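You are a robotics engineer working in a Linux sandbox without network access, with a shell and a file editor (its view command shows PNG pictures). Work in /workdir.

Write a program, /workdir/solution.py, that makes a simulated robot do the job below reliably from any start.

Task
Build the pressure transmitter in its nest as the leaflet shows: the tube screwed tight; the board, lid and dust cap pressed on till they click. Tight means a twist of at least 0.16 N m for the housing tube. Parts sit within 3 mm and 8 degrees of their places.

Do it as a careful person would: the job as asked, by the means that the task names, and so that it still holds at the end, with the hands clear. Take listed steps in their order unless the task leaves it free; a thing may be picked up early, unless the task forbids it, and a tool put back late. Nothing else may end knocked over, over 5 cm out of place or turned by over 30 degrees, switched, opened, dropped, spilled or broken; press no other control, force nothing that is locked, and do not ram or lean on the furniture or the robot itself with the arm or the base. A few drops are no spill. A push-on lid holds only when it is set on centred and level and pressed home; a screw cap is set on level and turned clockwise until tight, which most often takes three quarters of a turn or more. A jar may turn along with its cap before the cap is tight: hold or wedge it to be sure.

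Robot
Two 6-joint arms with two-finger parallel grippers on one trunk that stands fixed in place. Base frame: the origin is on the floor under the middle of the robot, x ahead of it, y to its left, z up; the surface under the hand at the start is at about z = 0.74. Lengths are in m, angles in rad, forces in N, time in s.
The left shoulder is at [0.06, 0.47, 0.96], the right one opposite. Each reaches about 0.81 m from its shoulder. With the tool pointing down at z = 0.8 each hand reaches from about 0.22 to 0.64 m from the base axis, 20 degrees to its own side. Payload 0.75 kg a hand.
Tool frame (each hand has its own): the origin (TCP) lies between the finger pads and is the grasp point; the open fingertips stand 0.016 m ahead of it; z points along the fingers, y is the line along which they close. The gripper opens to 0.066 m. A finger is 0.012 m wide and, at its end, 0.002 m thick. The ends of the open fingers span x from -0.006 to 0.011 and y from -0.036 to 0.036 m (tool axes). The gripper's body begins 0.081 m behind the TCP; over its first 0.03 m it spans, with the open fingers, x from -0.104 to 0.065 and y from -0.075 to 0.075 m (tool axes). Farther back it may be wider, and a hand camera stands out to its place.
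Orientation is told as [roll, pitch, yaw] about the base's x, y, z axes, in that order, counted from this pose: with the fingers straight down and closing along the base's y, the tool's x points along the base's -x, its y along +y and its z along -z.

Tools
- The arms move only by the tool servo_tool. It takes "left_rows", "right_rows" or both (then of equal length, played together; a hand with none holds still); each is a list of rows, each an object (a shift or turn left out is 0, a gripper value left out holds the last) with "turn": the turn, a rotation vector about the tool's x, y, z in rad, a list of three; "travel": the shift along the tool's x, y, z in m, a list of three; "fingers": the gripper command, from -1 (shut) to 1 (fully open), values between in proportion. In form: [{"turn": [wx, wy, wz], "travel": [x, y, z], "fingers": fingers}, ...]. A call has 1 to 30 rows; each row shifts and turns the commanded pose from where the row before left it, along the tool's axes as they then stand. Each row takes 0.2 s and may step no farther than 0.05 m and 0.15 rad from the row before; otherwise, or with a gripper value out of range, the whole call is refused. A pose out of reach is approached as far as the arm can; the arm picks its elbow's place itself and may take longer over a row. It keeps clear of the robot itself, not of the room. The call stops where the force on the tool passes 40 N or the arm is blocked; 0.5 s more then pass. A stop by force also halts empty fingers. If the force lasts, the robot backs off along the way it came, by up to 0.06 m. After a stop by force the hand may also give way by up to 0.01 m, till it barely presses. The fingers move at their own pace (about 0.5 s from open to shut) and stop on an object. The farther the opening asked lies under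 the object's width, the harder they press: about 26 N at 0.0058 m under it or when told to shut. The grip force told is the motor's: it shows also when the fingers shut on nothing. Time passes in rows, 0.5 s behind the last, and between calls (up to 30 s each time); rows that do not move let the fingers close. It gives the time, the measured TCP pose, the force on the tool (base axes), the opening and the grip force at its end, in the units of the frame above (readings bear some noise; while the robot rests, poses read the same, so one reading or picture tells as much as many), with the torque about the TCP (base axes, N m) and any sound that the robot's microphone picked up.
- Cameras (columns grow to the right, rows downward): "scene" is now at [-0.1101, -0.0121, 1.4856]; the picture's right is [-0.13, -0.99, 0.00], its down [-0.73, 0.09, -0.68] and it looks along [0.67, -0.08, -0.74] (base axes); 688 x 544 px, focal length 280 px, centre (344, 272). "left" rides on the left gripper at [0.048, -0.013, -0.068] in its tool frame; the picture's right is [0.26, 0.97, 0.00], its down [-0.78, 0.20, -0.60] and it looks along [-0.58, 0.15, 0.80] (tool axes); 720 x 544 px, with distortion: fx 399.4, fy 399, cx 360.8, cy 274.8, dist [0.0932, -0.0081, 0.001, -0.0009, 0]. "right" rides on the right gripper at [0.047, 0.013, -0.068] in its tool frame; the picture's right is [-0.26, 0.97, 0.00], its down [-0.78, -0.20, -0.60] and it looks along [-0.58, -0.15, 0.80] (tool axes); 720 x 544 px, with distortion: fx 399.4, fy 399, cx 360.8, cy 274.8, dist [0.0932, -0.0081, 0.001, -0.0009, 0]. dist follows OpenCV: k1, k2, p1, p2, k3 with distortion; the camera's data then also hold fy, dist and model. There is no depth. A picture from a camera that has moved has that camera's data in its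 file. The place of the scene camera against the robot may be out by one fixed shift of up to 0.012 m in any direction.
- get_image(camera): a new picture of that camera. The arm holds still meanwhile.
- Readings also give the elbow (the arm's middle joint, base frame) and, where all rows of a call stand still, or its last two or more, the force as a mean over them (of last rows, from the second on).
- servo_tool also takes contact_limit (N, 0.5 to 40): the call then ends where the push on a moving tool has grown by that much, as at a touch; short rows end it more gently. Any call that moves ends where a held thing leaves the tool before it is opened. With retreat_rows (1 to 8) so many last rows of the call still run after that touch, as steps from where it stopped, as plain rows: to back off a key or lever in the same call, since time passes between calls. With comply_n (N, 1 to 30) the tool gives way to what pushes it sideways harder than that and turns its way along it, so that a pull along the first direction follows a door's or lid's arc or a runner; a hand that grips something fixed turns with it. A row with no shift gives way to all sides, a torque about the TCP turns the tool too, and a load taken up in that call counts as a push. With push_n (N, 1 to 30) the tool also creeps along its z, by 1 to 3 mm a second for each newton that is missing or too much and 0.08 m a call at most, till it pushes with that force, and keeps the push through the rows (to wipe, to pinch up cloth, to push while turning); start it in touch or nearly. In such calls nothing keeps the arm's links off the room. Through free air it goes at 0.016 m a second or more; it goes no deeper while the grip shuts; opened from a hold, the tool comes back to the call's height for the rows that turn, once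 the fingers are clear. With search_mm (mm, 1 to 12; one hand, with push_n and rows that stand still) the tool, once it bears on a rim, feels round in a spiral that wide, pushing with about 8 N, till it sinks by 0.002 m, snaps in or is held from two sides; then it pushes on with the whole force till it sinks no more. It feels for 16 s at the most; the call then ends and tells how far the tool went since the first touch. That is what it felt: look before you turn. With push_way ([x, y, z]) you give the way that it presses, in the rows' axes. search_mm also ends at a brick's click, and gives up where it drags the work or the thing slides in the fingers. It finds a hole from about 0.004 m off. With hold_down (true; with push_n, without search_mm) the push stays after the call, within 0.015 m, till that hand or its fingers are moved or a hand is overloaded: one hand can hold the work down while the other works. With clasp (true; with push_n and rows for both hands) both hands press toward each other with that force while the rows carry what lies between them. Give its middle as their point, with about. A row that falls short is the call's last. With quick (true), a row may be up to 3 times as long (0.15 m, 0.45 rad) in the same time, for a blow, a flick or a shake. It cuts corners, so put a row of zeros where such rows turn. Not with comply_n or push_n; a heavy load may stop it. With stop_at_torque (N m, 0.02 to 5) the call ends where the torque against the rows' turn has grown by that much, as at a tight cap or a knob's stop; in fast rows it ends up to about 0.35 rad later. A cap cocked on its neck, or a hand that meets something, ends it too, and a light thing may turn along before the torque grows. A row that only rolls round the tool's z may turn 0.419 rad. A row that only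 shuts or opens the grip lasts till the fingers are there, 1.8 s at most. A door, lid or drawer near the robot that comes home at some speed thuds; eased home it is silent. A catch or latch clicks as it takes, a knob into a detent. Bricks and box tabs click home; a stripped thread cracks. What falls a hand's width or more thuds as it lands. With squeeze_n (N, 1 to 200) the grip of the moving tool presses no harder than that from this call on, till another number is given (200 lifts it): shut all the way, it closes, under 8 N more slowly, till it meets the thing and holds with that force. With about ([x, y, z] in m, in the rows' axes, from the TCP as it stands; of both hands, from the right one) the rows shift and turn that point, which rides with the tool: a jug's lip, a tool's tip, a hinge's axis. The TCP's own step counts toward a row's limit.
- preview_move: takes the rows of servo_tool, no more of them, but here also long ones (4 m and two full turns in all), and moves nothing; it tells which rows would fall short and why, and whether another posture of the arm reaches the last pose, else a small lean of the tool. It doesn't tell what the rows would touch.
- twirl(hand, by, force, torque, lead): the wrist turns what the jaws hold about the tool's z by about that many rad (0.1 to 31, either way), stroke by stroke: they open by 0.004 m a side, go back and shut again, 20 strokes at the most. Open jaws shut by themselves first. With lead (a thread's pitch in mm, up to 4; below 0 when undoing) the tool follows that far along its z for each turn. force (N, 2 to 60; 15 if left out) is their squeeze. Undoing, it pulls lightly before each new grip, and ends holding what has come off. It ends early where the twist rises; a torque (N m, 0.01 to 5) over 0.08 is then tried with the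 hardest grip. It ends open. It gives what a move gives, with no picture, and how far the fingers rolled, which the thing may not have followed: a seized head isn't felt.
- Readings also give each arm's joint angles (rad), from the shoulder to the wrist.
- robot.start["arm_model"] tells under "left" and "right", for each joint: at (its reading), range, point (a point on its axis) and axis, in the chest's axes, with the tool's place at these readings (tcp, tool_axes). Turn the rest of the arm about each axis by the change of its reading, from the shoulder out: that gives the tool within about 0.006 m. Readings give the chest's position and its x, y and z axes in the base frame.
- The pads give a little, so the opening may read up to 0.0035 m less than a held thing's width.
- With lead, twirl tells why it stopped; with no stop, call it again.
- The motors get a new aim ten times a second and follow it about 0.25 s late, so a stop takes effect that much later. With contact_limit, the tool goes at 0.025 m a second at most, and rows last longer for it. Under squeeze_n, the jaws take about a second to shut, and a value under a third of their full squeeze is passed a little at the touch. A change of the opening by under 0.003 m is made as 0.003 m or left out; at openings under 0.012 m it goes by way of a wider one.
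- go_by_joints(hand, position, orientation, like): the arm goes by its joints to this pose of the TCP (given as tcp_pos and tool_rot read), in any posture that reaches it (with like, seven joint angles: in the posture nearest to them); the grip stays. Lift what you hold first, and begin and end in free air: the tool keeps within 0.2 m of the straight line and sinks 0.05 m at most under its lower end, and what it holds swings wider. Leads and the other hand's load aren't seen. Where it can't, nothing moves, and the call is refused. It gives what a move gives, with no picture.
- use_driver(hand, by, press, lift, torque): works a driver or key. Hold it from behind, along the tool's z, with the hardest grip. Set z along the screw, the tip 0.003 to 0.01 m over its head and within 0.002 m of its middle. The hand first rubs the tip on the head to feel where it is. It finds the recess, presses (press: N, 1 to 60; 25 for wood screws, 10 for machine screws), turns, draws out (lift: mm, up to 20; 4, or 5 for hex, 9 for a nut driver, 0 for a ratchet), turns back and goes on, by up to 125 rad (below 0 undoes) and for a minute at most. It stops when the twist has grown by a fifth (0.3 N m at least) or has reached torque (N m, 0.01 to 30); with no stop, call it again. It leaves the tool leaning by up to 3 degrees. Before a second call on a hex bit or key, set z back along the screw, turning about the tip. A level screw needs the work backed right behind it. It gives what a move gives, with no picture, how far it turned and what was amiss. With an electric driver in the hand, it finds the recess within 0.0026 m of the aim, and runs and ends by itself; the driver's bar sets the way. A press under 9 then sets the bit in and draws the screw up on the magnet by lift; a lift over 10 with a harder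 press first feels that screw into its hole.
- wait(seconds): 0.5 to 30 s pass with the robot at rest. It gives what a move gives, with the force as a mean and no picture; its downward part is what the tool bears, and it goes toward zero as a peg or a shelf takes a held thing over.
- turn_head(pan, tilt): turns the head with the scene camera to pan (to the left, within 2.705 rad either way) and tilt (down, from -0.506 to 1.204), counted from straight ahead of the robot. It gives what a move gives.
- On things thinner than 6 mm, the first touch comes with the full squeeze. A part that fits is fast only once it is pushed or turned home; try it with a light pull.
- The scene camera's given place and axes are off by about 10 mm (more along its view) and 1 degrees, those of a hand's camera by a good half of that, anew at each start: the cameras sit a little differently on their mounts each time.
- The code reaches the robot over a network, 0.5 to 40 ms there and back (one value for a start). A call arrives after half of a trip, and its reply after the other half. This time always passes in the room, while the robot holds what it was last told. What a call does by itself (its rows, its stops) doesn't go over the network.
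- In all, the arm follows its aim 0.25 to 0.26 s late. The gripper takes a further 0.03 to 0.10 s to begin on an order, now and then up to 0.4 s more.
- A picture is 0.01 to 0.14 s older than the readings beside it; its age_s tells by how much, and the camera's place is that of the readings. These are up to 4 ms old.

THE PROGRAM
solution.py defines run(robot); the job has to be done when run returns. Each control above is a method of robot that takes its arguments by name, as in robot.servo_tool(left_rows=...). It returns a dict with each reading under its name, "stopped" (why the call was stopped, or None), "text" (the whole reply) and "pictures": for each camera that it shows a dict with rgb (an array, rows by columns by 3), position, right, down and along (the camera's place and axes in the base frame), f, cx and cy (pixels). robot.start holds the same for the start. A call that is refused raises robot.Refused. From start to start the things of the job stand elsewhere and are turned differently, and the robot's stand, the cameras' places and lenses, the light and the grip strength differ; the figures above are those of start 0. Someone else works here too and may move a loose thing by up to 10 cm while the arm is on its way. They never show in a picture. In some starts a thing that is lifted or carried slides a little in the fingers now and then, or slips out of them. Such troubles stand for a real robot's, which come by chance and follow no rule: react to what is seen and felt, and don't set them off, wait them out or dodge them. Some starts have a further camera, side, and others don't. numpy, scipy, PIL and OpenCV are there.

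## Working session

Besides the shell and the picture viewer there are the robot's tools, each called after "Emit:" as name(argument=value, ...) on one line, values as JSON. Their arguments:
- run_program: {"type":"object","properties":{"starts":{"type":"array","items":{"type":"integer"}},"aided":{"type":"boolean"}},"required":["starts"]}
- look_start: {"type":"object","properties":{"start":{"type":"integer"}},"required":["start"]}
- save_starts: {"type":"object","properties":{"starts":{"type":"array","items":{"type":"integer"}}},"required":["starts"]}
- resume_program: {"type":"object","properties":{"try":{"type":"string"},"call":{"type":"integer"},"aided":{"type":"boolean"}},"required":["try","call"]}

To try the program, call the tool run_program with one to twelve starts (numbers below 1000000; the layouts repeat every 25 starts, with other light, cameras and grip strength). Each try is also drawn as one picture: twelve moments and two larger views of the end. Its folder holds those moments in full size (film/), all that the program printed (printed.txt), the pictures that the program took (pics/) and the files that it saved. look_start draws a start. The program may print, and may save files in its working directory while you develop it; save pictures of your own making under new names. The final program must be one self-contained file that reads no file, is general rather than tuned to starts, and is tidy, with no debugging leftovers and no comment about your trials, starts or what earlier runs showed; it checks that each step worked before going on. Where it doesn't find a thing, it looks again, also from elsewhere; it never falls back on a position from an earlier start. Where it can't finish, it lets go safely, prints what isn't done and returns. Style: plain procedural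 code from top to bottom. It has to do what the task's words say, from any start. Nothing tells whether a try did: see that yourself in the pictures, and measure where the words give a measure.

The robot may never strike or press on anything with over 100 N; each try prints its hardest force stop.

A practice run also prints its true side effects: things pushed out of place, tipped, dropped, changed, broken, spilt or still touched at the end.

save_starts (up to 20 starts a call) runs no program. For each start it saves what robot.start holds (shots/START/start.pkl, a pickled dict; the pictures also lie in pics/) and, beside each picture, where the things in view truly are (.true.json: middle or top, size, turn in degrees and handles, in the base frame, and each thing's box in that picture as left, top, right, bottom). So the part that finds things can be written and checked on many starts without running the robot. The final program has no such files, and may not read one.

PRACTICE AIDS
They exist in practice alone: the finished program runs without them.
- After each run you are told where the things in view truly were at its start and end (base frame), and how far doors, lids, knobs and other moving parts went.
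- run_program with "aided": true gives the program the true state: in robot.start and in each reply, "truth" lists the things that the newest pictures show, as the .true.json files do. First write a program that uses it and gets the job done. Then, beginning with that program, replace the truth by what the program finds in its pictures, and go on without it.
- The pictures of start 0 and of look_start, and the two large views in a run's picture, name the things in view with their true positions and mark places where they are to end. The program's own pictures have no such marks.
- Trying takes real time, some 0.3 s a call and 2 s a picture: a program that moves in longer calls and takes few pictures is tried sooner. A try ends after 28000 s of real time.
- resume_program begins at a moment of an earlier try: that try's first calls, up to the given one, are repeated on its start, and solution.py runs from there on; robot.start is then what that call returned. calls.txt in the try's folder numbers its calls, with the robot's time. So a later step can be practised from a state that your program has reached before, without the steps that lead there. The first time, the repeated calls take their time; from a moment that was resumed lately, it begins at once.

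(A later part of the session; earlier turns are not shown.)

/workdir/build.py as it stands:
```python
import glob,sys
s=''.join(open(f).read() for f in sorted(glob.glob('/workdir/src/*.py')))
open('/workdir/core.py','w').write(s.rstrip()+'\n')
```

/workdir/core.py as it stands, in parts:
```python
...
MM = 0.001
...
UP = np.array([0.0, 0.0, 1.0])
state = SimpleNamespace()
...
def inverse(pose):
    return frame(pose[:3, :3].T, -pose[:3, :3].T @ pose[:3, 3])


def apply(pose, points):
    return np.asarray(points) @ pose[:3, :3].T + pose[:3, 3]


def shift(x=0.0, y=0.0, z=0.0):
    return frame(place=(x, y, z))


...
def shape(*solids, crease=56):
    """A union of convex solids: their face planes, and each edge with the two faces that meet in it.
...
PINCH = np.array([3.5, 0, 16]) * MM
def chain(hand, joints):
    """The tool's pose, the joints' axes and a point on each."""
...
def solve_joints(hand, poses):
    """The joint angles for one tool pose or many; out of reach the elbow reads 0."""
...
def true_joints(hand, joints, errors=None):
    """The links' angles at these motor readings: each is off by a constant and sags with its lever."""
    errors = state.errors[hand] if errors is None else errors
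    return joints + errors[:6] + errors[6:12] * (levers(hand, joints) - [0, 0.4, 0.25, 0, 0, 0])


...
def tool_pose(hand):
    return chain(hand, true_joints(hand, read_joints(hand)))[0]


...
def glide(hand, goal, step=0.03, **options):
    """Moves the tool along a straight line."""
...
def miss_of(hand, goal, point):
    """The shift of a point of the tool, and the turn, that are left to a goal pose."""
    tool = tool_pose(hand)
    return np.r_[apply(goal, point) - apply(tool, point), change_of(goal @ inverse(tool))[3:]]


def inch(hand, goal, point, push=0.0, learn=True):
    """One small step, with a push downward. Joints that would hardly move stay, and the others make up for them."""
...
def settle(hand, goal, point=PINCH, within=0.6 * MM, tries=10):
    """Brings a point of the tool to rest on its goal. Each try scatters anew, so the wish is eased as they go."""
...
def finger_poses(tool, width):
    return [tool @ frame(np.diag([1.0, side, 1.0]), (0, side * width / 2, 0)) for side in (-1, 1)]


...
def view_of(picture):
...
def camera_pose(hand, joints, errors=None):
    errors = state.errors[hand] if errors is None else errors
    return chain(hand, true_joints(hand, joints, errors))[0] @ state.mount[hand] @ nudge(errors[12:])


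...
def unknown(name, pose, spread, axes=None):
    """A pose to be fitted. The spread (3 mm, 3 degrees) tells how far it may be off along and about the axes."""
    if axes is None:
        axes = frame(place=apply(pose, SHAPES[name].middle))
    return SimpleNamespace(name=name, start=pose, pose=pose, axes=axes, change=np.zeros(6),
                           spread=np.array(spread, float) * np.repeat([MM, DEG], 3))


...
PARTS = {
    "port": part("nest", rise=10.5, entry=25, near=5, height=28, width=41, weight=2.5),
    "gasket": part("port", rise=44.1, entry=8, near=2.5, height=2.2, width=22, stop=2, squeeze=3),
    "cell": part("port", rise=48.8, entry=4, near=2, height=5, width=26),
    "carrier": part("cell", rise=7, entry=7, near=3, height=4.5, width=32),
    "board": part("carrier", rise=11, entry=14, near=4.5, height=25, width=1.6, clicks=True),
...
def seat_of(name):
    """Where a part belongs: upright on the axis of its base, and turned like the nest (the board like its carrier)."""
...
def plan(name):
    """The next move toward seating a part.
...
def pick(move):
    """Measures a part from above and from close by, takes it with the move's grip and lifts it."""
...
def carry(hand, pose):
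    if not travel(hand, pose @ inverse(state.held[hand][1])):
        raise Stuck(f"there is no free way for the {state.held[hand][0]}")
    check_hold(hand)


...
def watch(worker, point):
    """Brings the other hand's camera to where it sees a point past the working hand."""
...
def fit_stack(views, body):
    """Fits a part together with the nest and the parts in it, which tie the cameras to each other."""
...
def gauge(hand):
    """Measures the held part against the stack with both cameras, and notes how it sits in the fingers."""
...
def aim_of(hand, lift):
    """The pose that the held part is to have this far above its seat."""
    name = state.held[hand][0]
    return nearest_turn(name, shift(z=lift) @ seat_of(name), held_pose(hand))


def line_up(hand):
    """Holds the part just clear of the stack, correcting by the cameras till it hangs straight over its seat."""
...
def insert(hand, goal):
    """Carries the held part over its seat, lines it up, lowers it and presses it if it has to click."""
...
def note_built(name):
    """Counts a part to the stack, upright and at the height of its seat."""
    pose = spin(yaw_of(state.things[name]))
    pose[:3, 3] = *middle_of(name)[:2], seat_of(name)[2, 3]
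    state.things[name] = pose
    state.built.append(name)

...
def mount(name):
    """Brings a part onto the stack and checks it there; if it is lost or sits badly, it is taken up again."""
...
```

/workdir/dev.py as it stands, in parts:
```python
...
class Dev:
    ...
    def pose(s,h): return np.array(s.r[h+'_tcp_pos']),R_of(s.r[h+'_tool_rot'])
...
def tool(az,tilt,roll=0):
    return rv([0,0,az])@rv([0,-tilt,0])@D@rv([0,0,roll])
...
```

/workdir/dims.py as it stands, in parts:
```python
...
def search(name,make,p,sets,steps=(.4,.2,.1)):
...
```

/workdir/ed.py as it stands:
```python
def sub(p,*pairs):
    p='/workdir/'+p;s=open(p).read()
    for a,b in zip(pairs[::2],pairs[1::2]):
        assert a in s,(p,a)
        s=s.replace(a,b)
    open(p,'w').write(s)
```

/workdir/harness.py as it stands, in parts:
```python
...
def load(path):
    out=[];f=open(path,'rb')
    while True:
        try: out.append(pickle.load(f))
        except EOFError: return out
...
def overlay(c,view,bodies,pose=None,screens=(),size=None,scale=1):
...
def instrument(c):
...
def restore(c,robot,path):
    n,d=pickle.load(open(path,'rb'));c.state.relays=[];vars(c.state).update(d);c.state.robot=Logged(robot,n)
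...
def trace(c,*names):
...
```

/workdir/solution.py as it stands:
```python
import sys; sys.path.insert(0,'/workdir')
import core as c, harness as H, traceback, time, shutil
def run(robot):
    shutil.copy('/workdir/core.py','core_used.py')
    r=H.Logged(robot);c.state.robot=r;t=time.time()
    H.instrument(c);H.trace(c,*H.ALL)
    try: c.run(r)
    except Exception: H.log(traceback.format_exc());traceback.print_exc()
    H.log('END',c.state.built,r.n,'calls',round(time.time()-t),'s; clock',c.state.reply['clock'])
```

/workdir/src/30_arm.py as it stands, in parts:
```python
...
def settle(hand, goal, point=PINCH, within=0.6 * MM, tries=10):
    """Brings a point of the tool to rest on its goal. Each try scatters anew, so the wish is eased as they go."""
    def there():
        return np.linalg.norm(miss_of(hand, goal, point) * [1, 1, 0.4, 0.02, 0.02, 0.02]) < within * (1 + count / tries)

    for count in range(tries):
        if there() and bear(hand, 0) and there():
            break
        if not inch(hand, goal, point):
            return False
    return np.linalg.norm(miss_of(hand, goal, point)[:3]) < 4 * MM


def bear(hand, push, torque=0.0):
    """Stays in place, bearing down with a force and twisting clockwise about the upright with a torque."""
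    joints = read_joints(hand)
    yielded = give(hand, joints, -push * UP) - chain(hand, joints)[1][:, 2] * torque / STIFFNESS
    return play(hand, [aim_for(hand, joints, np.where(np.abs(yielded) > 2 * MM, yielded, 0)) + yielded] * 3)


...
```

```bash
cd /workdir && cat > t25.py <<'E'
import os;os.environ['OPENBLAS_NUM_THREADS']='1'
import core as c, harness as H, sys,pickle,time,glob,json
from core import *
np.set_printoptions(precision=1,suppress=True)
n,d=pickle.load(open('runs/043_start69/ck_carrier.pkl','rb'));vars(state).update(d)
def pic(n):
    p=f'runs/042_start69/pics/{n}';d=json.load(open(p+'.json'));d['rgb']=cv2.imread(p+'.png')[...,::-1].copy();return d
def views(a,b,ws):
    out=[]
    for n,w in zip((a,b),ws):
        hand=n.split('_')[1];v=view_of(pic(n));v.hand,v.width=hand,w
        v.joints=solve_joints(hand,v.pose@inverse(state.mount[hand]));v.tool=chain(hand,true_joints(hand,v.joints))[0];v.pose=camera_pose(hand,v.joints);out.append(v)
    for v in out: v.fingers=sum([finger_poses(u.tool,u.width) for u in out],[])
    return out
state.built.remove('carrier')
vs=views('423_left','424_right',(.066,.066));b=fit_stack(vs,unknown('carrier',state.things['carrier'],(1,1,2,2,2,2)));state.things['carrier']=b.pose
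print('carrier',H.rel(c,'carrier',b.pose),b.support);note_built('carrier');state.things.pop('board');ims=[]
in_tool=None
for a,b_ in [('458_right','459_left'),('469_right','470_left'),('506_right','507_left'),('509_right','510_left'),('517_right','518_left'),('551_right','552_left'),('554_right','555_left'),('559_right','560_left'),('569_right','570_left')]:
    vs=views(a,b_,(.0005,.066));tool=vs[0].tool
    if in_tool is None:
        p=seat_of('board');p[:3,3]=apply(tool,PINCH)-25*MM*UP;in_tool=inverse(tool)@p
    axes=tool@shift(*apply(in_tool,[0,0,.025]))
    b=fit_stack(vs,unknown('board',tool@in_tool,(1.5,.5,2,1,4,1),axes));in_tool=inverse(tool)@b.pose
    print(a,'rel',H.rel(c,'board',b.pose),'intool',apply(in_tool,[0,0,.025])*1000,(in_tool[:3,2]*1000).round(),f'{b.support:.2f}','carrier',H.rel(c,'carrier',state.things['carrier']),(state.things['carrier'][:3,3]*1000))
    if a[:3] in('469','509','517','569'):
        for v in vs: ims.append(H.overlay(c,v,[('board',b.pose),('carrier',state.things['carrier']),('cell',state.things['cell']),('port',state.things['port'])],None,(),200,2.3))
cv2.imwrite('v/a.png',np.vstack([np.hstack(ims[i:i+4]) for i in range(0,len(ims),4)]))
E
python3 t25.py
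```

```text
carrier [-0.1 -0.  -0.1  8.1 -0.3 31.3] 0.8865671641791045
458_right rel [ 1.1 -0.4 24.2 -9.1  8.6  0.8] intool [ 1.2 -0.  17.3] [-195.   -2. -981.] 0.89 carrier [-0.3  0.  -0.2  0.   0.  28.1] [ 504.  -201.1  805.5]
469_right rel [ 1.3 -0.  16.2  1.9 -6.2 11.8] intool [ 1.2  0.  17.7] [-203.   -4. -979.] 0.86 carrier [-0.3  0.  -0.2  0.   0.  22.1] [ 504.  -201.1  805.5]
506_right rel [  8.5   2.3  12.6  10.2  -7.9 -25.3] intool [ 1.1 -0.1 17.2] [-203.    4. -979.] 0.79 carrier [-0.2  0.5 -0.2  0.   0.  38.8] [ 503.5 -201.1  805.6]
509_right rel [  7.4   3.9  22.1  12.4  -3.  -58.2] intool [ 1.4 -0.1 17.1] [-201.    2. -980.] 0.82 carrier [-0.1  0.4 -0.2  0.   0.  72.5] [ 503.4 -200.9  805.5]
517_right rel [  1.4   1.2  16.8   6.6  -3.8 -11.7] intool [ 1.2 -0.1 17.2] [-207.   -0. -978.] 0.86 carrier [-0.1  0.4 -0.2  0.   0.  80.9] [ 503.4 -200.9  805.5]
551_right rel [  9.1   2.3  12.7   6.4  -7.8 -10.9] intool [ 1.3 -0.2 17.3] [-213.    4. -977.] 0.86 carrier [-0.1  0.5 -0.1  0.   0.  86.6] [ 503.3 -200.7  805.5]
554_right rel [  7.8   3.5  20.3   2.9  -5.8 -46.1] intool [ 1.3 -0.1 17.2] [-212.   -0. -977.] 0.88 carrier [ -0.3   0.5  -0.2   0.    0.  124. ] [ 503.2 -200.9  805.4]
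559_right rel [  1.4   1.1  16.2   5.6 -12.2 -14.9] intool [ 1.5 -0.1 17.3] [-225.   -1. -974.] 0.87 carrier [ -0.3   0.4  -0.3  -0.    0.  139.8] [ 503.3 -200.9  805.4]
569_right rel [ 0.8  0.4 14.7 -5.3 10.  -1.6] intool [ 1.4 -0.1 17.3] [-219.   -4. -976.] 0.90 carrier [ -0.4   0.4  -0.3  -0.    0.  142.2] [ 503.3 -201.   805.3]
```

View /workdir/v/a.png

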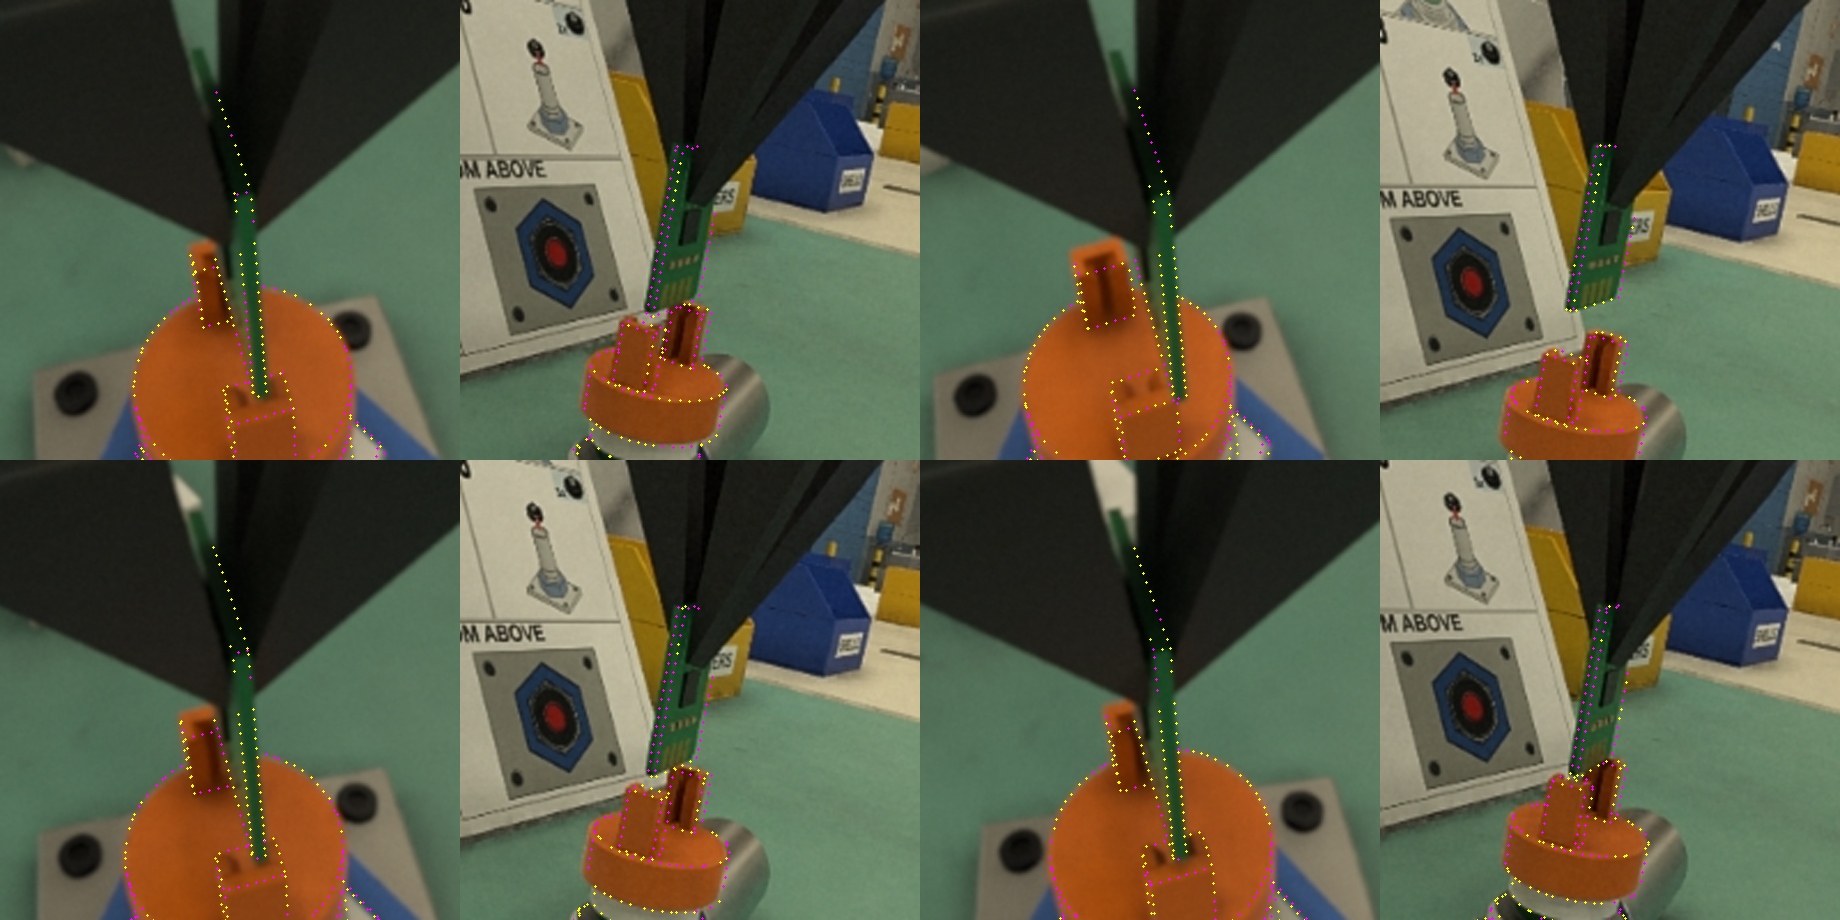

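```bash
cd /workdir && cat exp.py ck.py; grep checkpoint runs/043_start69/log.txt; for r in runs/04[13]*; do echo $r $(awk '/plan   board/,/note_built   board/' $r/log.txt | grep -E "lower" | cut -c1-60| tr '\n' ';'); done
```

```text
import sys; sys.path.insert(0,'/workdir')
import core as c, harness as H, numpy as np, pickle
from core import *
def run(robot):
    vars(state).update(robot=robot,reply=robot.start,held={},errors={h:np.zeros(18) for h in HANDS})
    h='left';here=read_pose(robot.start,h);out=[]
    def rows(poses):
        ms=[change_of(inverse(a)@b) for a,b in zip([here]+poses,poses)]
        return [{'travel':m[:3].tolist(),'turn':m[3:].tolist()} for m in ms]
    for y in (0.0,0.2,0.3):
      for head,sl,roll in ((None,0,0),(None,0,90),(None,0,-90),(0,20,0),(0,40,0),(None,35,0),(None,-20,0),(0,0,0)):
        for mode in ('in','down'):
            if mode=='in': pts=[(x,y,0.76) for x in np.arange(0.40,0.12,-0.01)]
            else: pts=[(0.12,y,z) for z in np.arange(1.04,0.76,-0.01)]
            poses=[slanted(bearing(h,(0.25,y)) if head is None else head,sl*DEG,p)@spin(roll*DEG) for p in pts]
            try: t=robot.preview_move(left_rows=rows(poses))['text']
            except robot.Refused as e: t='refused '+str(e)
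            out.append((y,head,sl,roll,mode,poses,t));H.log(y,head,sl,roll,mode,t[:400].replace('\n','|'))
    pickle.dump(out,open('probe.pkl','wb'))
"""ck.py run tag call : replays from a checkpoint up to a call and saves the state there."""
import sys,importlib.util,os,pickle
os.environ['OPENBLAS_NUM_THREADS']='1'
run,tag,N=sys.argv[1],sys.argv[2],int(sys.argv[3])
spec=importlib.util.spec_from_file_location('c',f'runs/{run}/core_used.py');c=importlib.util.module_from_spec(spec);spec.loader.exec_module(c)
n,d=pickle.load(open(f'runs/{run}/ck_{tag}.pkl','rb'));vars(c.state).update(d)
class Stream:
    class Refused(Exception): pass
    def __init__(s,p,n):
        s.f=open(p,'rb');s.start=pickle.load(s.f)[2];s.n=n
        for _ in range(n): pickle.load(s.f)
    def __getattr__(s,name):
        def call(**kw):
            k,_,r=pickle.load(s.f);s.n+=1
            if k!=name: raise SystemExit(f'differs {s.n}')
            if s.n==N:
                if name!='get_image': c.state.reply=r
                pickle.dump((N,{k:v for k,v in vars(c.state).items() if k!='robot'}),open(f'runs/{run}/ck_{N}.pkl','wb'));raise SystemExit('saved')
            return r
        return call
c.state.robot=Stream(f'runs/{run}/replies.pkl',n)
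for name in c.PARTS:
    if name not in c.state.built: c.mount(name)
== checkpoint stock after call 65
== checkpoint port after call 137
== checkpoint gasket after call 194
== checkpoint cell after call 302
== checkpoint carrier after call 426
== checkpoint board after call 509
== checkpoint tube after call 724
== checkpoint lid after call 786
runs/041_start10 373 lower left 11 calls left 0.9;
runs/041_start11 353 lower left 15 calls left 2.1;
runs/041_start12 368 lower right 10 calls left 0.3;
runs/041_start13 397 lower left 14 calls left 1.4;
runs/041_start15 347 lower left 9 calls left 0.1;
runs/041_start9 336 lower left 9 calls left 1.4;
runs/043_start18
runs/043_start19 435 lower right 11 calls left 1.1;
runs/043_start23 495 lower left 13 calls left 1.2;
runs/043_start24 352 lower left 14 calls left 1.1;
runs/043_start69 499 lower right 13 calls left 1.9;
runs/043_start71 373 lower left 11 calls left 1.9;
```

```bash
cd /workdir && cat > exp.py <<'E'
import sys; sys.path.insert(0,'/workdir')
import core as c, harness as H, numpy as np, pickle, traceback
from core import *
def run(robot):
    H.restore(c,robot,'/workdir/runs/043_start69/ck_carrier.pkl');state.reply=robot.start;H.instrument(c);H.trace(c,*H.ALL)
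    try:
        move=c.plan('board');c.pick(move);h=move.hand;w=PARTS['board']
        c.carry(h,shift(z=w.entry+0.014)@move.goal);c.watch(h,move.goal[:3,3]+(w.entry+5*MM)*UP)
        for dx,dy in ((1.2,0),(-1.2,0),(2.2,0),(-2.2,0),(0,1.2),(0,-1.2),(0,2.2),(0,-2.2),(1.5,1),(1.5,-1)):
            c.line_up(h);H.log('#### offset',dx,dy)
            goal=aim_of(h,8*MM)@shift(dx*MM,dy*MM);in_tool=state.held[h][1];foot=in_tool[:3,3];tool=goal@inverse(in_tool)
            c.settle(h,shift(z=9*MM)@tool,foot)
            left=lowest=-miss_of(h,tool,foot)[2];stalls=0
            while left>0.5*MM and stalls<4:
                c.inch(h,shift(z=left-2*MM)@tool,foot,[0,0,2,3][stalls],False)
                left=-miss_of(h,tool,foot)[2]
                lowest,stalls=(left,0) if left<lowest-0.5*MM else (lowest,stalls+1)
            H.log('#### left',round(left*1000,1));c.gauge(h);H.log('carrier',H.rel(c,'carrier',state.things['carrier']))
            c.glide(h,shift(z=11*MM-left)@tool_pose(h),0.006)
    except Exception: H.log(traceback.format_exc())
E
cp exp.py solution.py
```

```text
(no output)
```

Emit:
resume_program(try="043_start69", call=426, aided=true)

```text
start 69: the program ran to its end; ended at 657 s after 21 calls; force stops 0; side effects: none; picture: runs/044_start69/film.png
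truly, at the start (base frame, m): pressure port middle [0.316, 0.06, 0.766], turned -44.0 degrees; sealing gasket middle [0.462, -0.007, 0.772], turned -68.0 degrees; measuring cell middle [0.605, 0.105, 0.747], turned 4.0 degrees; board carrier middle [0.566, 0.015, 0.752], turned 113.0 degrees; circuit board middle [0.475, -0.04, 0.781], turned -68.0 degrees; housing tube middle [0.531, -0.298, 0.76], turned 5.0 degrees; connector lid middle [0.362, -0.141, 0.754], turned 60.0 degrees; dust cap middle [0.45, -0.513, 0.748], turned -92.0 degrees; parts holder middle [0.458, 0.002, 0.757], turned -68.0 degrees
truly, at the end (base frame, m): pressure port middle [0.5, -0.2, 0.777], turned -30.0 degrees; sealing gasket middle [0.501, -0.2, 0.797], turned -135.0 degrees; measuring cell middle [0.501, -0.199, 0.806], turned -57.0 degrees; board carrier middle [0.501, -0.199, 0.819], turned 92.0 degrees; circuit board middle [0.475, -0.04, 0.781], turned -68.0 degrees; housing tube middle [0.531, -0.298, 0.76], turned 5.0 degrees; connector lid middle [0.362, -0.141, 0.754], turned 60.0 degrees; dust cap middle [0.45, -0.513, 0.748], turned -92.0 degrees; parts holder middle [0.458, 0.002, 0.757], turned -68.0 degrees; transmitter leaflet middle [0.739, -0.265, 0.873], turned -95.0 degrees
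```

```bash
cd /workdir && cut -c1-170 runs/044_start69/log.txt | tail -32
```

```text
426 plan   board cost 4.50 right relay False q [ 0.7   1.01  0.81  0.32  1.23 -1.35] [ 0.43  0.6   1.4   0.34  1.04 -1.33] w2 skew 0.00
431 resight   board True [478.59 -41.43 780.77] lean 0 TRUE [475 -40 781] yaw -68.0 tilt 0
433 resight   board True [478.54 -41.2  780.67] lean 0 TRUE [475 -40 781] yaw -68.0 tilt 0
435 inch right True [ 1.3  1.4  0.4  2.7 -4.3 -0.6] z811.0 push 0 F[15.5, 13.3, -3.2] w13.0
436 inch right True [-2.1 -0.1  0.1  0.1  7.3 -3.4] z811.4 push 0 F[-10.5, -9.2, 1.0] w13.0
437 inch right True [ 0.2  1.5  0.5  4.4 -4.  -6.2] z811.0 push 0 F[14.4, 12.4, -4.8] w13.0
438 inch right True [-1.3  0.2 -0.  -2.2  2.2 -3.2] z811.5 push 0 F[7.3, 6.2, 0.3] w13.0
439 inch right True [ 0.2  0.8  0.3  1.4 -2.6 -6.8] z811.2 push 0 F[7.8, 6.3, -1.0] w13.0
440 bear right True (0,) z[477.98 -42.16 811.19] F[-1.8, -1.4, -1.8] twist 0.02 w13.0
441 inch right True [ 0.4  0.9  2.   2.7 -4.8  4.9] z809.5 push 0 F[2.9, 1.4, -1.7] w13.0
442 inch right True [-0.5  0.2 -1.3 -3.1  3.2 -6.1] z812.7 push 0 F[4.2, 3.9, -4.7] w13.0
443 bear right True (0,) z[477.97 -42.67 812.22] F[-5.6, -4.3, -1.3] twist 0.03 w13.0
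444 inch right True [-0.3  1.1 -0.2  6.7  6.5 -2.4] z811.7 push 0 F[-4.0, -3.8, -1.6] w13.0
445 inch right True [-0.3  0.9 -0.4  6.3  6.8 -2.5] z811.9 push 0 F[-5.2, -4.1, -1.4] w13.0
446 bear right True (0,) z[479.09 -41.98 814.29] F[-8.8, -7.5, -1.5] twist -0.00 w13.0
447 inch right True [ 0.3  0.3  4.1  4.7 -4.8  2.9] z807.4 push 0 F[-13.2, -10.9, 1.9] w13.0
447 settle right False 13 calls [ 0.3  0.3  4.1  4.7 -4.8  2.9]
447 pick right RAISED Lost() w13.0
Traceback (most recent call last):
  File "solution.py", line 7, in run
    move=c.plan('board');c.pick(move);h=move.hand;w=PARTS['board']
                         ~~~~~~^^^^^^
  File "/workdir/harness.py", line 103, in g
    try: r=f(*a,**k)
           ~^^^^^^^^
  File "/workdir/core.py", line 1456, in pick
    raise Lost
core.Lost
```

```bash
cd /workdir && python3 - <<'E'
from ed import sub
sub('src/30_arm.py','''    for count in range(tries):
        if there() and bear(hand, 0) and there():
            break
        if not inch(hand, goal, point):
            return False
    return np.linalg.norm(miss_of(hand, goal, point)[:3]) < 4 * MM
''','''    for count in range(2 * tries):
        if there() and bear(hand, 0) and there():
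            return True
        if not inch(hand, goal, point):
            return False
    return np.linalg.norm(miss_of(hand, goal, point)[:3]) < 4 * MM
''')
E
python3 build.py
```

```text
(no output)
```

Emit:
resume_program(try="043_start69", call=426, aided=true)

```text
start 69: the program ran to its end; ended at 868 s after 263 calls; force stops 0; side effects: tx board is still touched; picture: runs/045_start69/film.png
truly, at the start (base frame, m): pressure port middle [0.316, 0.06, 0.766], turned -44.0 degrees; sealing gasket middle [0.462, -0.007, 0.772], turned -68.0 degrees; measuring cell middle [0.605, 0.105, 0.747], turned 4.0 degrees; board carrier middle [0.566, 0.015, 0.752], turned 113.0 degrees; circuit board middle [0.475, -0.04, 0.781], turned -68.0 degrees; housing tube middle [0.531, -0.298, 0.76], turned 5.0 degrees; connector lid middle [0.362, -0.141, 0.754], turned 60.0 degrees; dust cap middle [0.45, -0.513, 0.748], turned -92.0 degrees; parts holder middle [0.458, 0.002, 0.757], turned -68.0 degrees
truly, at the end (base frame, m): pressure port middle [0.5, -0.2, 0.777], turned -30.0 degrees; sealing gasket middle [0.501, -0.2, 0.797], turned -134.0 degrees; measuring cell middle [0.5, -0.199, 0.806], turned -54.0 degrees; board carrier middle [0.5, -0.2, 0.819], turned 93.0 degrees; circuit board middle [0.503, -0.202, 0.856], turned -88.0 degrees; housing tube middle [0.531, -0.298, 0.76], turned 5.0 degrees; connector lid middle [0.362, -0.141, 0.754], turned 60.0 degrees; dust cap middle [0.45, -0.513, 0.748], turned -92.0 degrees; parts holder middle [0.459, 0.002, 0.757], turned -68.0 degrees; transmitter leaflet middle [0.739, -0.265, 0.873], turned -95.0 degrees
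```

```bash
cd /workdir && awk '/#### offset/{p=1} /settle/{if(p==1){p=2;print;next}} /^carrier/{print;p=0} p==2||/####/{print}' runs/045_start69/log.txt | cut -c1-150 | sed 's/ right True//; s/ w0.5//; s/intool.*//'
```

```text
#### offset 1.2 0
472 settle 3 calls [-0.4 -0.  -0.   4.4 -2.8  1.7]
473 inch [-0.2 -0.8 -0.4 -1.4 -1.6  8.3] z831.8 push 0 F[4.6, 2.5, 1.6]
474 inch [-1.  -0.2 -1.1  0.4 -1.5  5.4] z830.9 push 0 F[-9.2, -5.1, 5.7]
475 inch [-1.5 -0.3 -2.  -1.5  2.6  0.3] z830.9 push 0 F[7.0, 2.5, 5.2]
476 inch [-0.6 -0.1 -2.  -0.8 -2.5 -0.3] z830.9 push 0 F[-8.1, -4.3, 4.7]
477 inch [-0.5  0.1 -1.9  1.  -3.5  3.3] z830.8 push 2 F[6.7, 2.8, 5.8]
478 inch [-0.5  0.1 -2.   0.9 -2.9  3.5] z830.8 push 3 F[6.5, 2.5, 6.0]
#### left 6.4
480 gauge rel [ 0.7  0.4 13.8 -4.2 -3.8  2.5] 
carrier [ 0.1 -0.3 -0.2 -0.   0.  31.9]
#### offset -1.2 0
495 settle 5 calls [-0.7  0.3 -0.2  0.3 -3.3  5.3]
496 inch [-1.  -0.4 -0.6  0.7  3.6  0.6] z832.1 push 0 F[5.3, 2.6, 1.7]
497 inch [  1.7   0.8   3.2   8.6 -11.7  -2.9] z826.9 push 0 F[-8.7, -4.6, -0.1]
498 inch [ 0.9  0.4  0.2  1.9 -2.9  6.8] z824.7 push 0 F[12.2, 5.6, -3.0]
#### left 0.4
500 gauge rel [-1.  -0.5  8.4 -1.2 -4.3  3. ] 
carrier [-0.5  0.1 -0.4 -0.   0.  13.5]
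#### offset 2.2 0
517 settle 4 calls [ 0.3  0.2 -0.8 -3.1  1.1 -1.2]
518 inch [-0.5  0.5  0.9  1.4  4.  -2.3] z831.0 push 0 F[-5.4, -2.1, 2.4]
519 inch [-1.5  0.2 -1.5 -0.1  5.7  4.8] z830.5 push 0 F[-4.6, -3.1, 6.3]
520 inch [-1.5 -0.1 -2.  -3.5  2.4  7.6] z830.6 push 0 F[-8.1, -3.8, 5.0]
521 inch [-1.7  0.1 -1.8 -3.   2.5  7.4] z830.4 push 0 F[-7.2, -2.8, 6.3]
522 inch [-2.3  1.4 -1.9  4.7  2.5  1.8] z830.3 push 2 F[-7.6, -4.0, 7.6]
523 inch [-3.1  1.8 -1.8  6.5  3.3  9.6] z830.1 push 3 F[6.2, 2.1, 7.7]
#### left 5.9
525 gauge rel [  4.1   2.4  14.    1.2  -7.5 -29.8] 
carrier [-0.3 -0.1 -0.2  0.   0.  27.4]
#### offset -2.2 0
538 settle 4 calls [-0.1  0.6 -0.2  5.7  1.9  2.4]
539 inch [-0.9  0.8  1.3 -2.9 -3.7  4.3] z830.2 push 0 F[-9.0, -4.6, 0.2]
540 inch [-0.2  1.1  2.6  6.9 -6.9 -1.8] z825.5 push 0 F[-9.8, -5.4, 0.5]
541 inch [-0.7 -0.7 -0.5 -2.5 -1.1 -1.8] z824.1 push 0 F[11.4, 5.0, -1.6]
#### left -0.2
543 gauge rel [-2.5  0.4  7.5  0.6 -0.8  3.7] 
carrier [-0.1 -0.5 -0.1  0.   0.  51.8]
#### offset 0 1.2
567 settle 3 calls [-0.2 -0.5 -0.6 -0.4 -3.5 -0.4]
568 inch [ 0.8 -0.4  1.4 -2.3 -0.8 -1.5] z830.5 push 0 F[7.3, 3.7, 0.2]
569 inch [ 0.2 -0.6 -0.8 -3.9  1.3 -0.6] z829.3 push 0 F[-6.1, -2.4, 3.3]
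570 inch [-0.1 -0.7 -1.6 -4.1  2.2 -0.5] z828.9 push 0 F[-3.1, -1.5, 3.6]
571 inch [ 0.  -0.5 -1.1 -3.4  1.  -1.9] z828.0 push 0 F[-4.1, -2.0, 2.2]
572 inch [-0.6 -0.6 -0.1 -3.1  2.4 -1.4] z826.1 push 0 F[-3.4, -0.9, 1.9]
573 inch [-0.8 -0.3 -1.3 -0.1  3.5 -3.1] z825.4 push 0 F[-5.1, -1.2, 2.3]
574 inch [-0.3  0.3 -0.7  3.   1.4 -3.7] z824.1 push 0 F[-3.0, -2.2, 1.6]
#### left -0.2
576 gauge rel [  0.2   0.9   7.6  -2.9  -4.5 -13. ] 
carrier [ 0.2 -0.6 -0.3  0.   0.  64.4]
#### offset 0 -1.2
592 settle 3 calls [-0.5 -0.3 -0.1 -2.1  6.6 -0.8]
593 inch [-0.4 -0.5  0.6 -2.3  3.6  0.8] z830.9 push 0 F[-4.2, -2.6, 2.2]
594 inch [-0.9 -0.7 -0.9 -3.8  4.8  0.2] z829.7 push 0 F[-0.4, 0.8, 2.4]
595 inch [-0.8  0.3 -0.3  1.6  3.6 -0.5] z828.1 push 0 F[-4.0, -2.6, 1.5]
596 inch [-0.3  0.1 -0.1  2.5  0.2 -0.6] z826.2 push 0 F[-3.0, -1.8, 3.1]
597 inch [ 0.5 -0.2  0.7  3.9 -3.9 -0.7] z823.5 push 0 F[-5.3, -2.8, 1.7]
#### left -0.8
599 gauge rel [-1.2 -1.   6.9 -2.  -2.3  5.4] 
carrier [-0.4  0.2 -0.1  0.   0.  20.7]
#### offset 0 2.2
609 settle 2 calls [-0.4  0.  -0.1 -0.7  0.4 -3.3]
610 inch [-0.5 -0.1 -1.9 -1.   1.3 -3. ] z833.3 push 0 F[-2.4, -0.8, 0.7]
611 inch [-0.2 -0.2 -1.1 -0.9 -0.9 -3.1] z832.4 push 0 F[-2.6, -1.6, 2.8]
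612 inch [-0.2 -0.2 -0.5 -0.2 -3.2 -2.3] z830.9 push 0 F[-10.1, -4.7, 1.6]
613 inch [-0.6 -0.3 -1.8 -0.7 -1.2 -1.5] z830.7 push 0 F[8.9, 3.3, 4.4]
614 inch [-0.9 -0.3 -2.  -3.8 -2.   0.4] z830.7 push 0 F[-6.5, -3.2, 4.6]
615 inch [ 0.1 -0.  -2.   1.3 -2.9 -8.4] z830.7 push 2 F[-7.6, -3.5, 5.2]
616 inch [ 0.   0.1 -1.9  1.4 -2.9 -8.2] z830.7 push 3 F[4.4, 2.0, 6.1]
#### left 6.4
618 gauge rel [ 0.3  2.3 15.2 -0.6  0.2 -1.2] 
carrier [-0.4 -0.2 -0.5  0.   0.  32.9]
#### offset 0 -2.2
632 settle 5 calls [-0.2 -0.7 -0.5 -0.9  3.8 -3.7]
633 inch [ 0.5 -0.5  0.2  1.  -0.7 -6. ] z831.6 push 0 F[-4.7, -1.9, 0.9]
634 inch [-0.3 -0.6 -1.5 -2.4  0.5 -5. ] z831.1 push 0 F[-4.2, -2.4, 4.8]
635 inch [-0.7 -0.7 -0.6 -2.7  3.6 -4.7] z829.7 push 0 F[2.0, 1.8, 4.0]
636 inch [-0.5 -0.6 -1.7 -2.3  2.9 -4.8] z829.4 push 0 F[0.9, 0.4, 2.9]
637 inch [-0.6 -0.5 -0.8 -1.5  2.1 -4.7] z828.2 push 0 F[0.1, -0.4, 3.2]
638 inch [-0.8 -0.2 -0.2 -0.6  1.1 -4.2] z826.4 push 0 F[-1.9, -0.8, 3.2]
639 inch [  1.6   0.1   0.5   0.9 -10.2  -4.5] z823.9 push 0 F[-7.9, -3.3, 0.9]
#### left -0.3
641 gauge rel [-0.7 -3.2  7.5 -6.8  2.9 15.2] 
carrier [-0.6  0.2 -0.4  0.   0.  25.1]
#### offset 1.5 1
654 settle 4 calls [ 0.4 -0.2  0.1  1.1 -1.1 -2.7]
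655 inch [-1.3 -0.8 -1.8 -0.8  5.1 -0.9] z832.8 push 0 F[-0.1, 0.3, 2.5]
656 inch [-1.6  0.4 -1.3  3.5  6.9 -2.1] z832.1 push 0 F[-1.9, -0.6, 2.5]
657 inch [-0.1  0.2 -1.1  3.5 -0.4 -2.4] z831.2 push 0 F[-8.6, -4.4, 2.0]
658 inch [-0.2  0.2 -2.   2.4 -0.8 -1.7] z831.2 push 0 F[-7.4, -3.7, 2.8]
659 inch [-0.7  0.3 -1.8  2.7 -1.8 -1.9] z831.1 push 0 F[-8.4, -4.0, 2.4]
660 inch [-0.6  0.3 -1.9  1.9 -3.  -0.8] z831.0 push 2 F[6.2, 3.1, 3.6]
661 inch [-1.   0.4 -1.9 -0.2 -1.2  2.1] z830.9 push 3 F[7.2, 2.7, 7.2]
#### left 6.8
663 gauge rel [  2.4   1.7  14.9   2.5 -12.6  14.2] 
carrier [ 0.1  0.2 -0.4  0.   0.  21.8]
#### offset 1.5 -1
677 settle 4 calls [-0.3 -0.5 -0.  -6.4  3.5  3.1]
678 inch [ 0.1  0.4  0.1 -1.1  0.1  4.2] z831.2 push 0 F[-7.7, -3.4, 0.6]
679 inch [-0.4  0.3 -1.7 -0.9  2.5  1. ] z830.9 push 0 F[-5.7, -3.6, 4.3]
680 inch [-0.4  0.  -1.9 -2.1  2.4  1.6] z830.8 push 0 F[-8.3, -3.8, 3.9]
681 inch [-1.7 -0.3 -1.9 -4.9  5.6  5. ] z830.7 push 2 F[0.7, -0.1, 7.9]
682 inch [-1.7  1.2 -1.7  1.2  6.   3.9] z830.4 push 3 F[-5.0, -4.0, 7.8]
683 inch [-1.3  0.4 -2.5 -3.   3.1  1.9] z830.9 push 0 F[-2.6, -1.5, 6.2]
684 inch [-1.3  0.7 -1.8 -1.2  3.8  0.6] z830.7 push 0 F[-8.1, -5.0, 3.8]
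685 inch [-1.2  0.6 -2.  -0.5  2.1 -0.9] z830.7 push 2 F[-7.7, -3.9, 6.7]
686 inch [-1.4  0.6 -1.9 -0.4  1.7 -1.1] z830.6 push 3 F[-5.3, -4.0, 8.2]
#### left 6.3
688 gauge rel [  1.7  -0.   14.1  -0.4   3.1 -15.8] 
carrier [ 0.2 -0.  -0.2  0.   0.  52.1]
```

```bash
cd /workdir && cat > t26.py <<'E'
import glob,re,sys
for f in sorted(x for g in sys.argv[1:] for x in glob.glob(f'runs/{g}/log.txt')):
    part=None;seq=[]
    for l in open(f):
        w=l.split()
        if len(w)<2: continue
        if w[1]=='plan': part=w[2]+('(relay)' if 'relay True' in l else '')
        if w[1]=='inch': m=re.search(r'z([\d.]+) push (\d+)',l);seq.append((float(m[1]),int(m[2])))
        elif w[1]=='lower':
            if 'RAISED' in l: print(f.split('/')[1],part,l.strip());continue
            left=float(w[-1]);end=seq[-1][0] if seq else 0
            high=[(round(z-end+left,1),p) for z,p in seq if p>0 and z-end+left>2.5]
            if high: print(f.split('/')[1],w[0],part,'left',left,high)
            seq=[]
        elif w[1] not in('bear',): seq=[]
E
python3 t26.py '03[1-9]*' '04[13]*'
```

```text
031_start0 199 port left -0.6 [(30.0, 2), (28.2, 2), (27.3, 2), (26.1, 2), (24.9, 2), (22.8, 2), (20.0, 2), (15.2, 2), (11.8, 2), (9.4, 2), (7.7, 2), (5.1, 2), (6.5, 2), (5.6, 2)]
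031_start0 273 gasket left -0.8 [(12.5, 2), (10.7, 2), (9.3, 3), (14.6, 2), (9.5, 2), (3.9, 3), (4.4, 2), (4.1, 2), (2.8, 3), (5.2, 2), (3.8, 2)]
031_start0 328 cell left 1.4 [(3.4, 2)]
031_start0 409 carrier left 0.0 [(13.2, 2), (12.2, 2), (8.9, 3), (7.7, 2), (2.9, 2)]
031_start0 491 board left 0.9 [(17.4, 2), (16.8, 2), (15.6, 3), (14.2, 3), (14.0, 3), (12.7, 4), (18.1, 2), (16.3, 2), (14.3, 3), (14.3, 3), (11.5, 3), (9.3, 2), (8.9, 2), (7.8, 2), (5.0, 2), (4.2, 2)]
031_start1 102 port left 0.2 [(11.2, 2)]
033_start14 117 tube(relay) left 14.8 [(15.6, 2), (15.5, 2), (15.5, 3), (15.2, 3), (17.1, 2), (16.4, 2), (16.4, 3), (15.6, 3), (15.8, 3), (15.8, 4), (15.5, 4), (15.6, 4), (15.8, 4), (15.8, 5), (14.8, 5)]
033_start14 242 gasket left 4.3 [(4.4, 2), (4.4, 2), (4.5, 3), (4.5, 3), (4.1, 3), (4.3, 2), (4.1, 2), (4.1, 3), (4.3, 3), (4.3, 3), (4.3, 4), (4.3, 4), (4.2, 4), (4.3, 4), (4.3, 5), (4.3, 5)]
033_start14 267 gasket left 3.4 [(3.4, 2), (3.2, 2), (3.3, 3), (3.3, 3), (3.3, 3), (3.3, 4), (3.4, 4), (3.1, 4), (3.3, 4), (3.1, 5), (3.4, 5)]
033_start14 301 gasket left 3.3 [(3.4, 2), (3.4, 2), (3.4, 3), (3.5, 3), (3.4, 3), (3.2, 4), (3.2, 4), (3.5, 4), (3.1, 4), (3.2, 5), (3.3, 5)]
033_start2 103 tube(relay) left 4.3 [(4.3, 2)]
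033_start2 292 gasket left 2.3 [(2.6, 5)]
033_start2 348 gasket left 2.7 [(2.7, 2), (2.7, 2), (2.6, 3), (2.6, 3), (2.7, 3), (2.7, 4), (2.6, 4), (2.6, 4), (2.7, 4), (2.7, 5), (2.7, 5)]
033_start4 256 carrier left -0.2 [(4.8, 2)]
033_start7 127 port left 1.4 [(16.0, 2), (9.4, 2), (5.4, 2), (5.3, 2), (5.2, 3), (4.9, 3)]
033_start7 659 cap left 1.1 [(8.1, 2)]
033_start7 1137 cap left 1.6 [(11.9, 2), (9.5, 2)]
039_start14 420 tube left 0.4 [(65.6, 2), (48.2, 2), (26.5, 2)]
039_start14 605 cap left 1.5 [(3.1, 2)]
039_start2 145 port left 0.1 [(15.2, 2), (9.1, 2)]
039_start20 433 tube left 0.6 [(31.7, 2), (23.4, 2)]
039_start5 127 port left -0.2 [(4.6, 2), (4.1, 2), (4.3, 2), (4.3, 3)]
039_start5 258 carrier left -0.5 [(5.0, 2)]
039_start5 307 board left 1.0 [(14.1, 2), (7.9, 2)]
039_start6 88 port(relay) left 2.6 [(2.6, 2)]
039_start6 578 lid left 2.4 [(2.6, 2)]
039_start8 679 cap left 2.3 [(5.2, 2), (2.6, 2)]
041_start10 106 carrier(relay) left 3.0 [(3.0, 2)]
041_start10 461 tube left 1.1 [(30.4, 2), (20.5, 2), (4.2, 2)]
041_start11 118 port left 1.5 [(2.7, 2)]
041_start11 353 board left 2.1 [(11.3, 2), (8.3, 2)]
041_start13 397 board left 1.4 [(12.0, 2), (7.5, 2)]
041_start15 424 tube left 0.6 [(24.0, 2)]
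041_start9 379 tube(relay) left 4.5 [(4.5, 2)]
041_start9 488 tube left 0.1 [(47.2, 2), (25.0, 2)]
043_start19 116 port left -0.6 [(3.8, 2)]
043_start19 181 gasket left 2.4 [(2.7, 4), (2.5, 5)]
043_start19 315 carrier(relay) left 2.9 [(2.9, 2)]
043_start19 367 carrier left 0.6 [(5.4, 2), (3.6, 2)]
043_start23 223 port left -0.6 [(7.2, 2)]
```

```bash
cd /workdir && python3 - <<'E'
import cv2,glob,numpy as np
ims=[]
for r in ['041_start10','041_start12','041_start9','043_start24','043_start69','043_start71']:
    f=sorted(glob.glob(f'runs/{r}/fits/*_board.jpg'))
    f=[x for x in f if cv2.imread(x).shape[1]>1000][-2]
    im=cv2.imread(f);a=im[150:560,190:490];b=im[100:510,640+170:640+470]
    ims.append(np.vstack([a,b]))
cv2.imwrite('v/a.png',np.hstack(ims))
E
```

```text
(no output)
```

View /workdir/v/a.png

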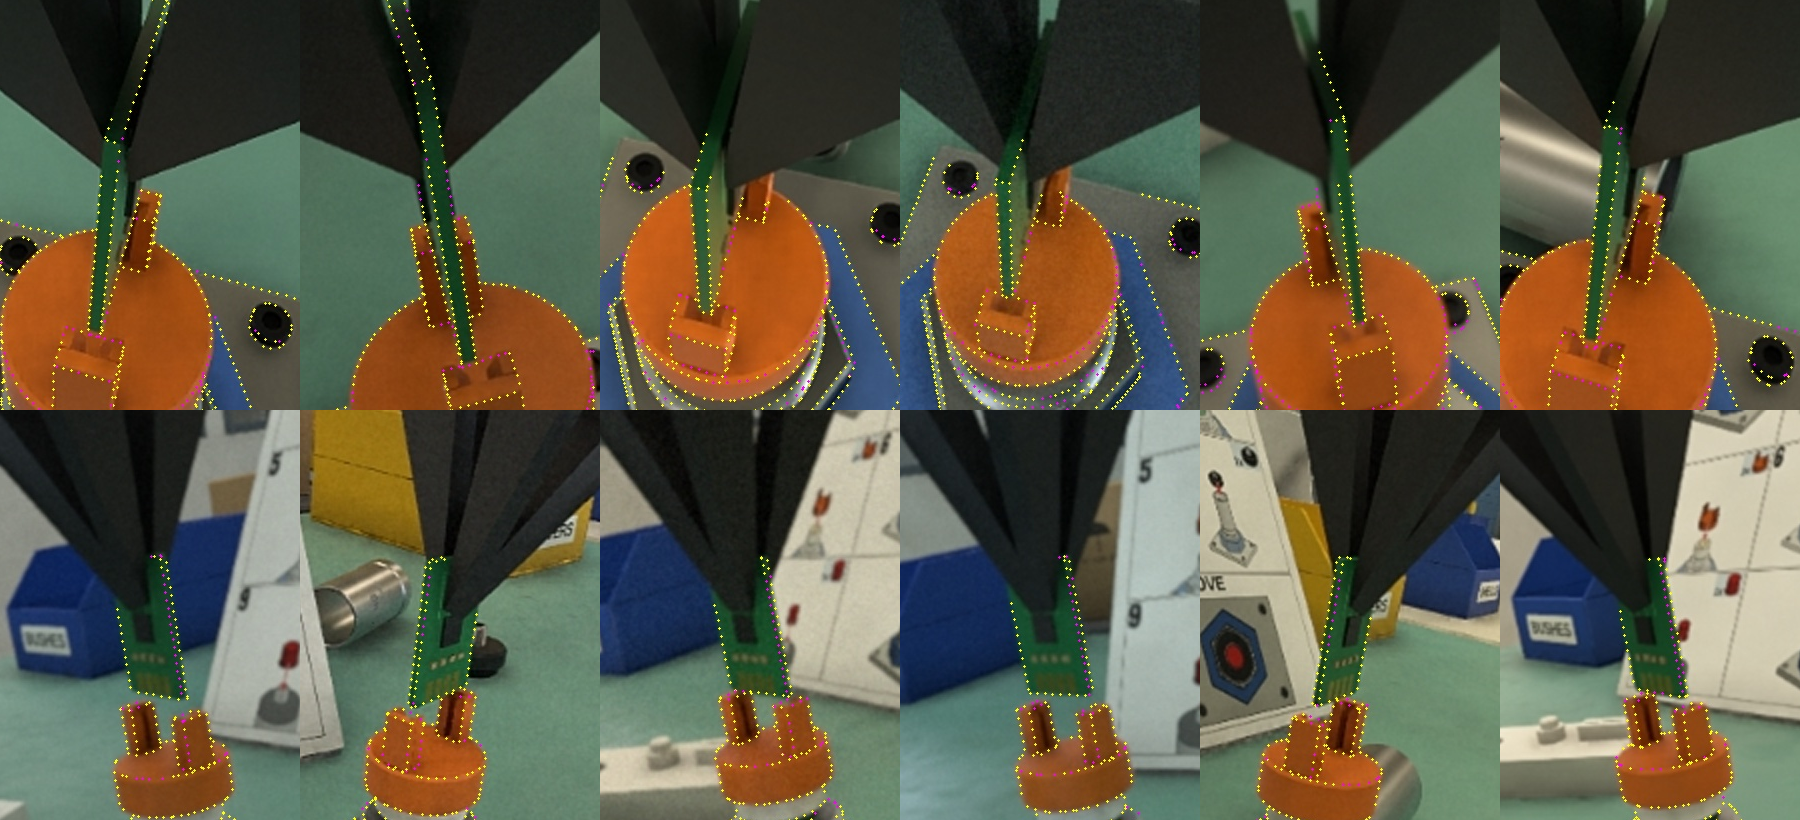

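```bash
cd /workdir && cat > t27.py <<'E'
import glob,re,sys
for f in sorted(x for g in sys.argv[1:] for x in glob.glob(f'runs/{g}/log.txt')):
    part=None;out=[];last=None;picked=0
    for l in open(f):
        w=l.split()
        if len(w)<2: continue
        if w[1]=='plan': part=w[2]+('(relay)' if 'relay True' in l else '');last=None
        if w[1]=='pick': picked=w[0]
        if 'RAISED Lost' in l and w[1] in('insert','set_down','pick'): out.append(f'{part}:{w[1]}@{w[0]}(picked {picked}) {w[-1]}')
        if w[1]=='HEARD' and 'snap' not in l and 'click' not in l: out.append(l.strip()[:50])
        if w[1]=='gauge':
            m=re.search(r'intool \[(.*?)\] axis \[(.*?)\]',l)
            if m:
                p=[float(x) for x in m[1].split()];a=[float(x) for x in m[2].split()]
                if last and (max(abs(x-y) for x,y in zip(p,last[0]))>1.5 or max(abs(x-y) for x,y in zip(a,last[1]))>50): out.append(f'{part} slid@{w[0]} {[round(x-y,1) for x,y in zip(p,last[0])]} {[x-y for x,y in zip(a,last[1])]}')
                if not last and (abs(p[0]-3.5)>3.5 and 'gasket' not in part): out.append(f'{part} off@{w[0]} {p}')
                last=p,a
    print(f.split('/')[1],out)
E
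python3 t27.py '03[139]*' '04[13]*' | cut -c1-420
```

```text
031_start0 ['port:insert@75(picked 74) w0.0', 'port off@115 [7.93, 0.04, 19.41]']
031_start1 []
033_start14 ['gasket:insert@304(picked 210) w21.3']
033_start2 ['gasket:insert@351(picked 266) w21.0']
033_start20 []
033_start4 ['tube:pick@357(picked 357) w66.0']
033_start7 ['cell:pick@188(picked 188) w62.0', 'cap slid@1484 [-0.5, 0.1, -0.2] [64.0, -1.0, -32.0]', 'cap slid@1733 [-0.3, 0.1, -0.2] [53.0, 2.0, -26.0]', 'cap slid@1745 [-0.4, -0.2, -0.4] [59.0, 3.0, -25.0]']
033_start8 ['port(relay):pick@120(picked 120) w0.0', 'port(relay):pick@132(picked 132) w65.9', 'port(relay):pick@163(picked 163) w0.0', 'port(relay):pick@219(picked 219) w65.9', 'port(relay):pick@278(picked 278) w65.9']
039_start14 []
039_start2 ['83 HEARD  thud', 'tube(relay):set_down@83(picked 82) w0.0', 'carrier off@266 [7.15, -0.84, 29.34]']
039_start20 []
039_start5 []
039_start6 []
039_start8 []
041_start10 ['tube off@412 [7.93, -0.16, 2.46]']
041_start11 ['tube:pick@371(picked 371) w66.0', 'tube:pick@381(picked 381) w66.0', 'tube:pick@391(picked 391) w66.0', 'tube:pick@401(picked 401) w66.0', 'tube:pick@411(picked 411) w66.0']
041_start12 []
041_start13 ['carrier slid@318 [-0.3, -0.0, 0.2] [87.0, 4.0, -34.0]']
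041_start15 []
041_start9 ['405 HEARD  thud', 'tube:insert@405(picked 404) w0.0', 'cap off@668 [7.84, -0.16, 13.67]', 'cap slid@676 [3.6, -0.4, -4.8] [33.0, 1.0, -28.0]']
043_start18 []
043_start19 []
043_start23 []
043_start24 []
043_start69 ['carrier slid@394 [-0.4, -0.2, -0.5] [-63.0, 1.0, 1.0]', 'carrier slid@402 [-0.2, 0.1, 0.8] [73.0, -5.0, -1.0]', 'cap:pick@797(picked 797) w54.1']
043_start71 ['carrier:pick@245(picked 245) w65.9']
```

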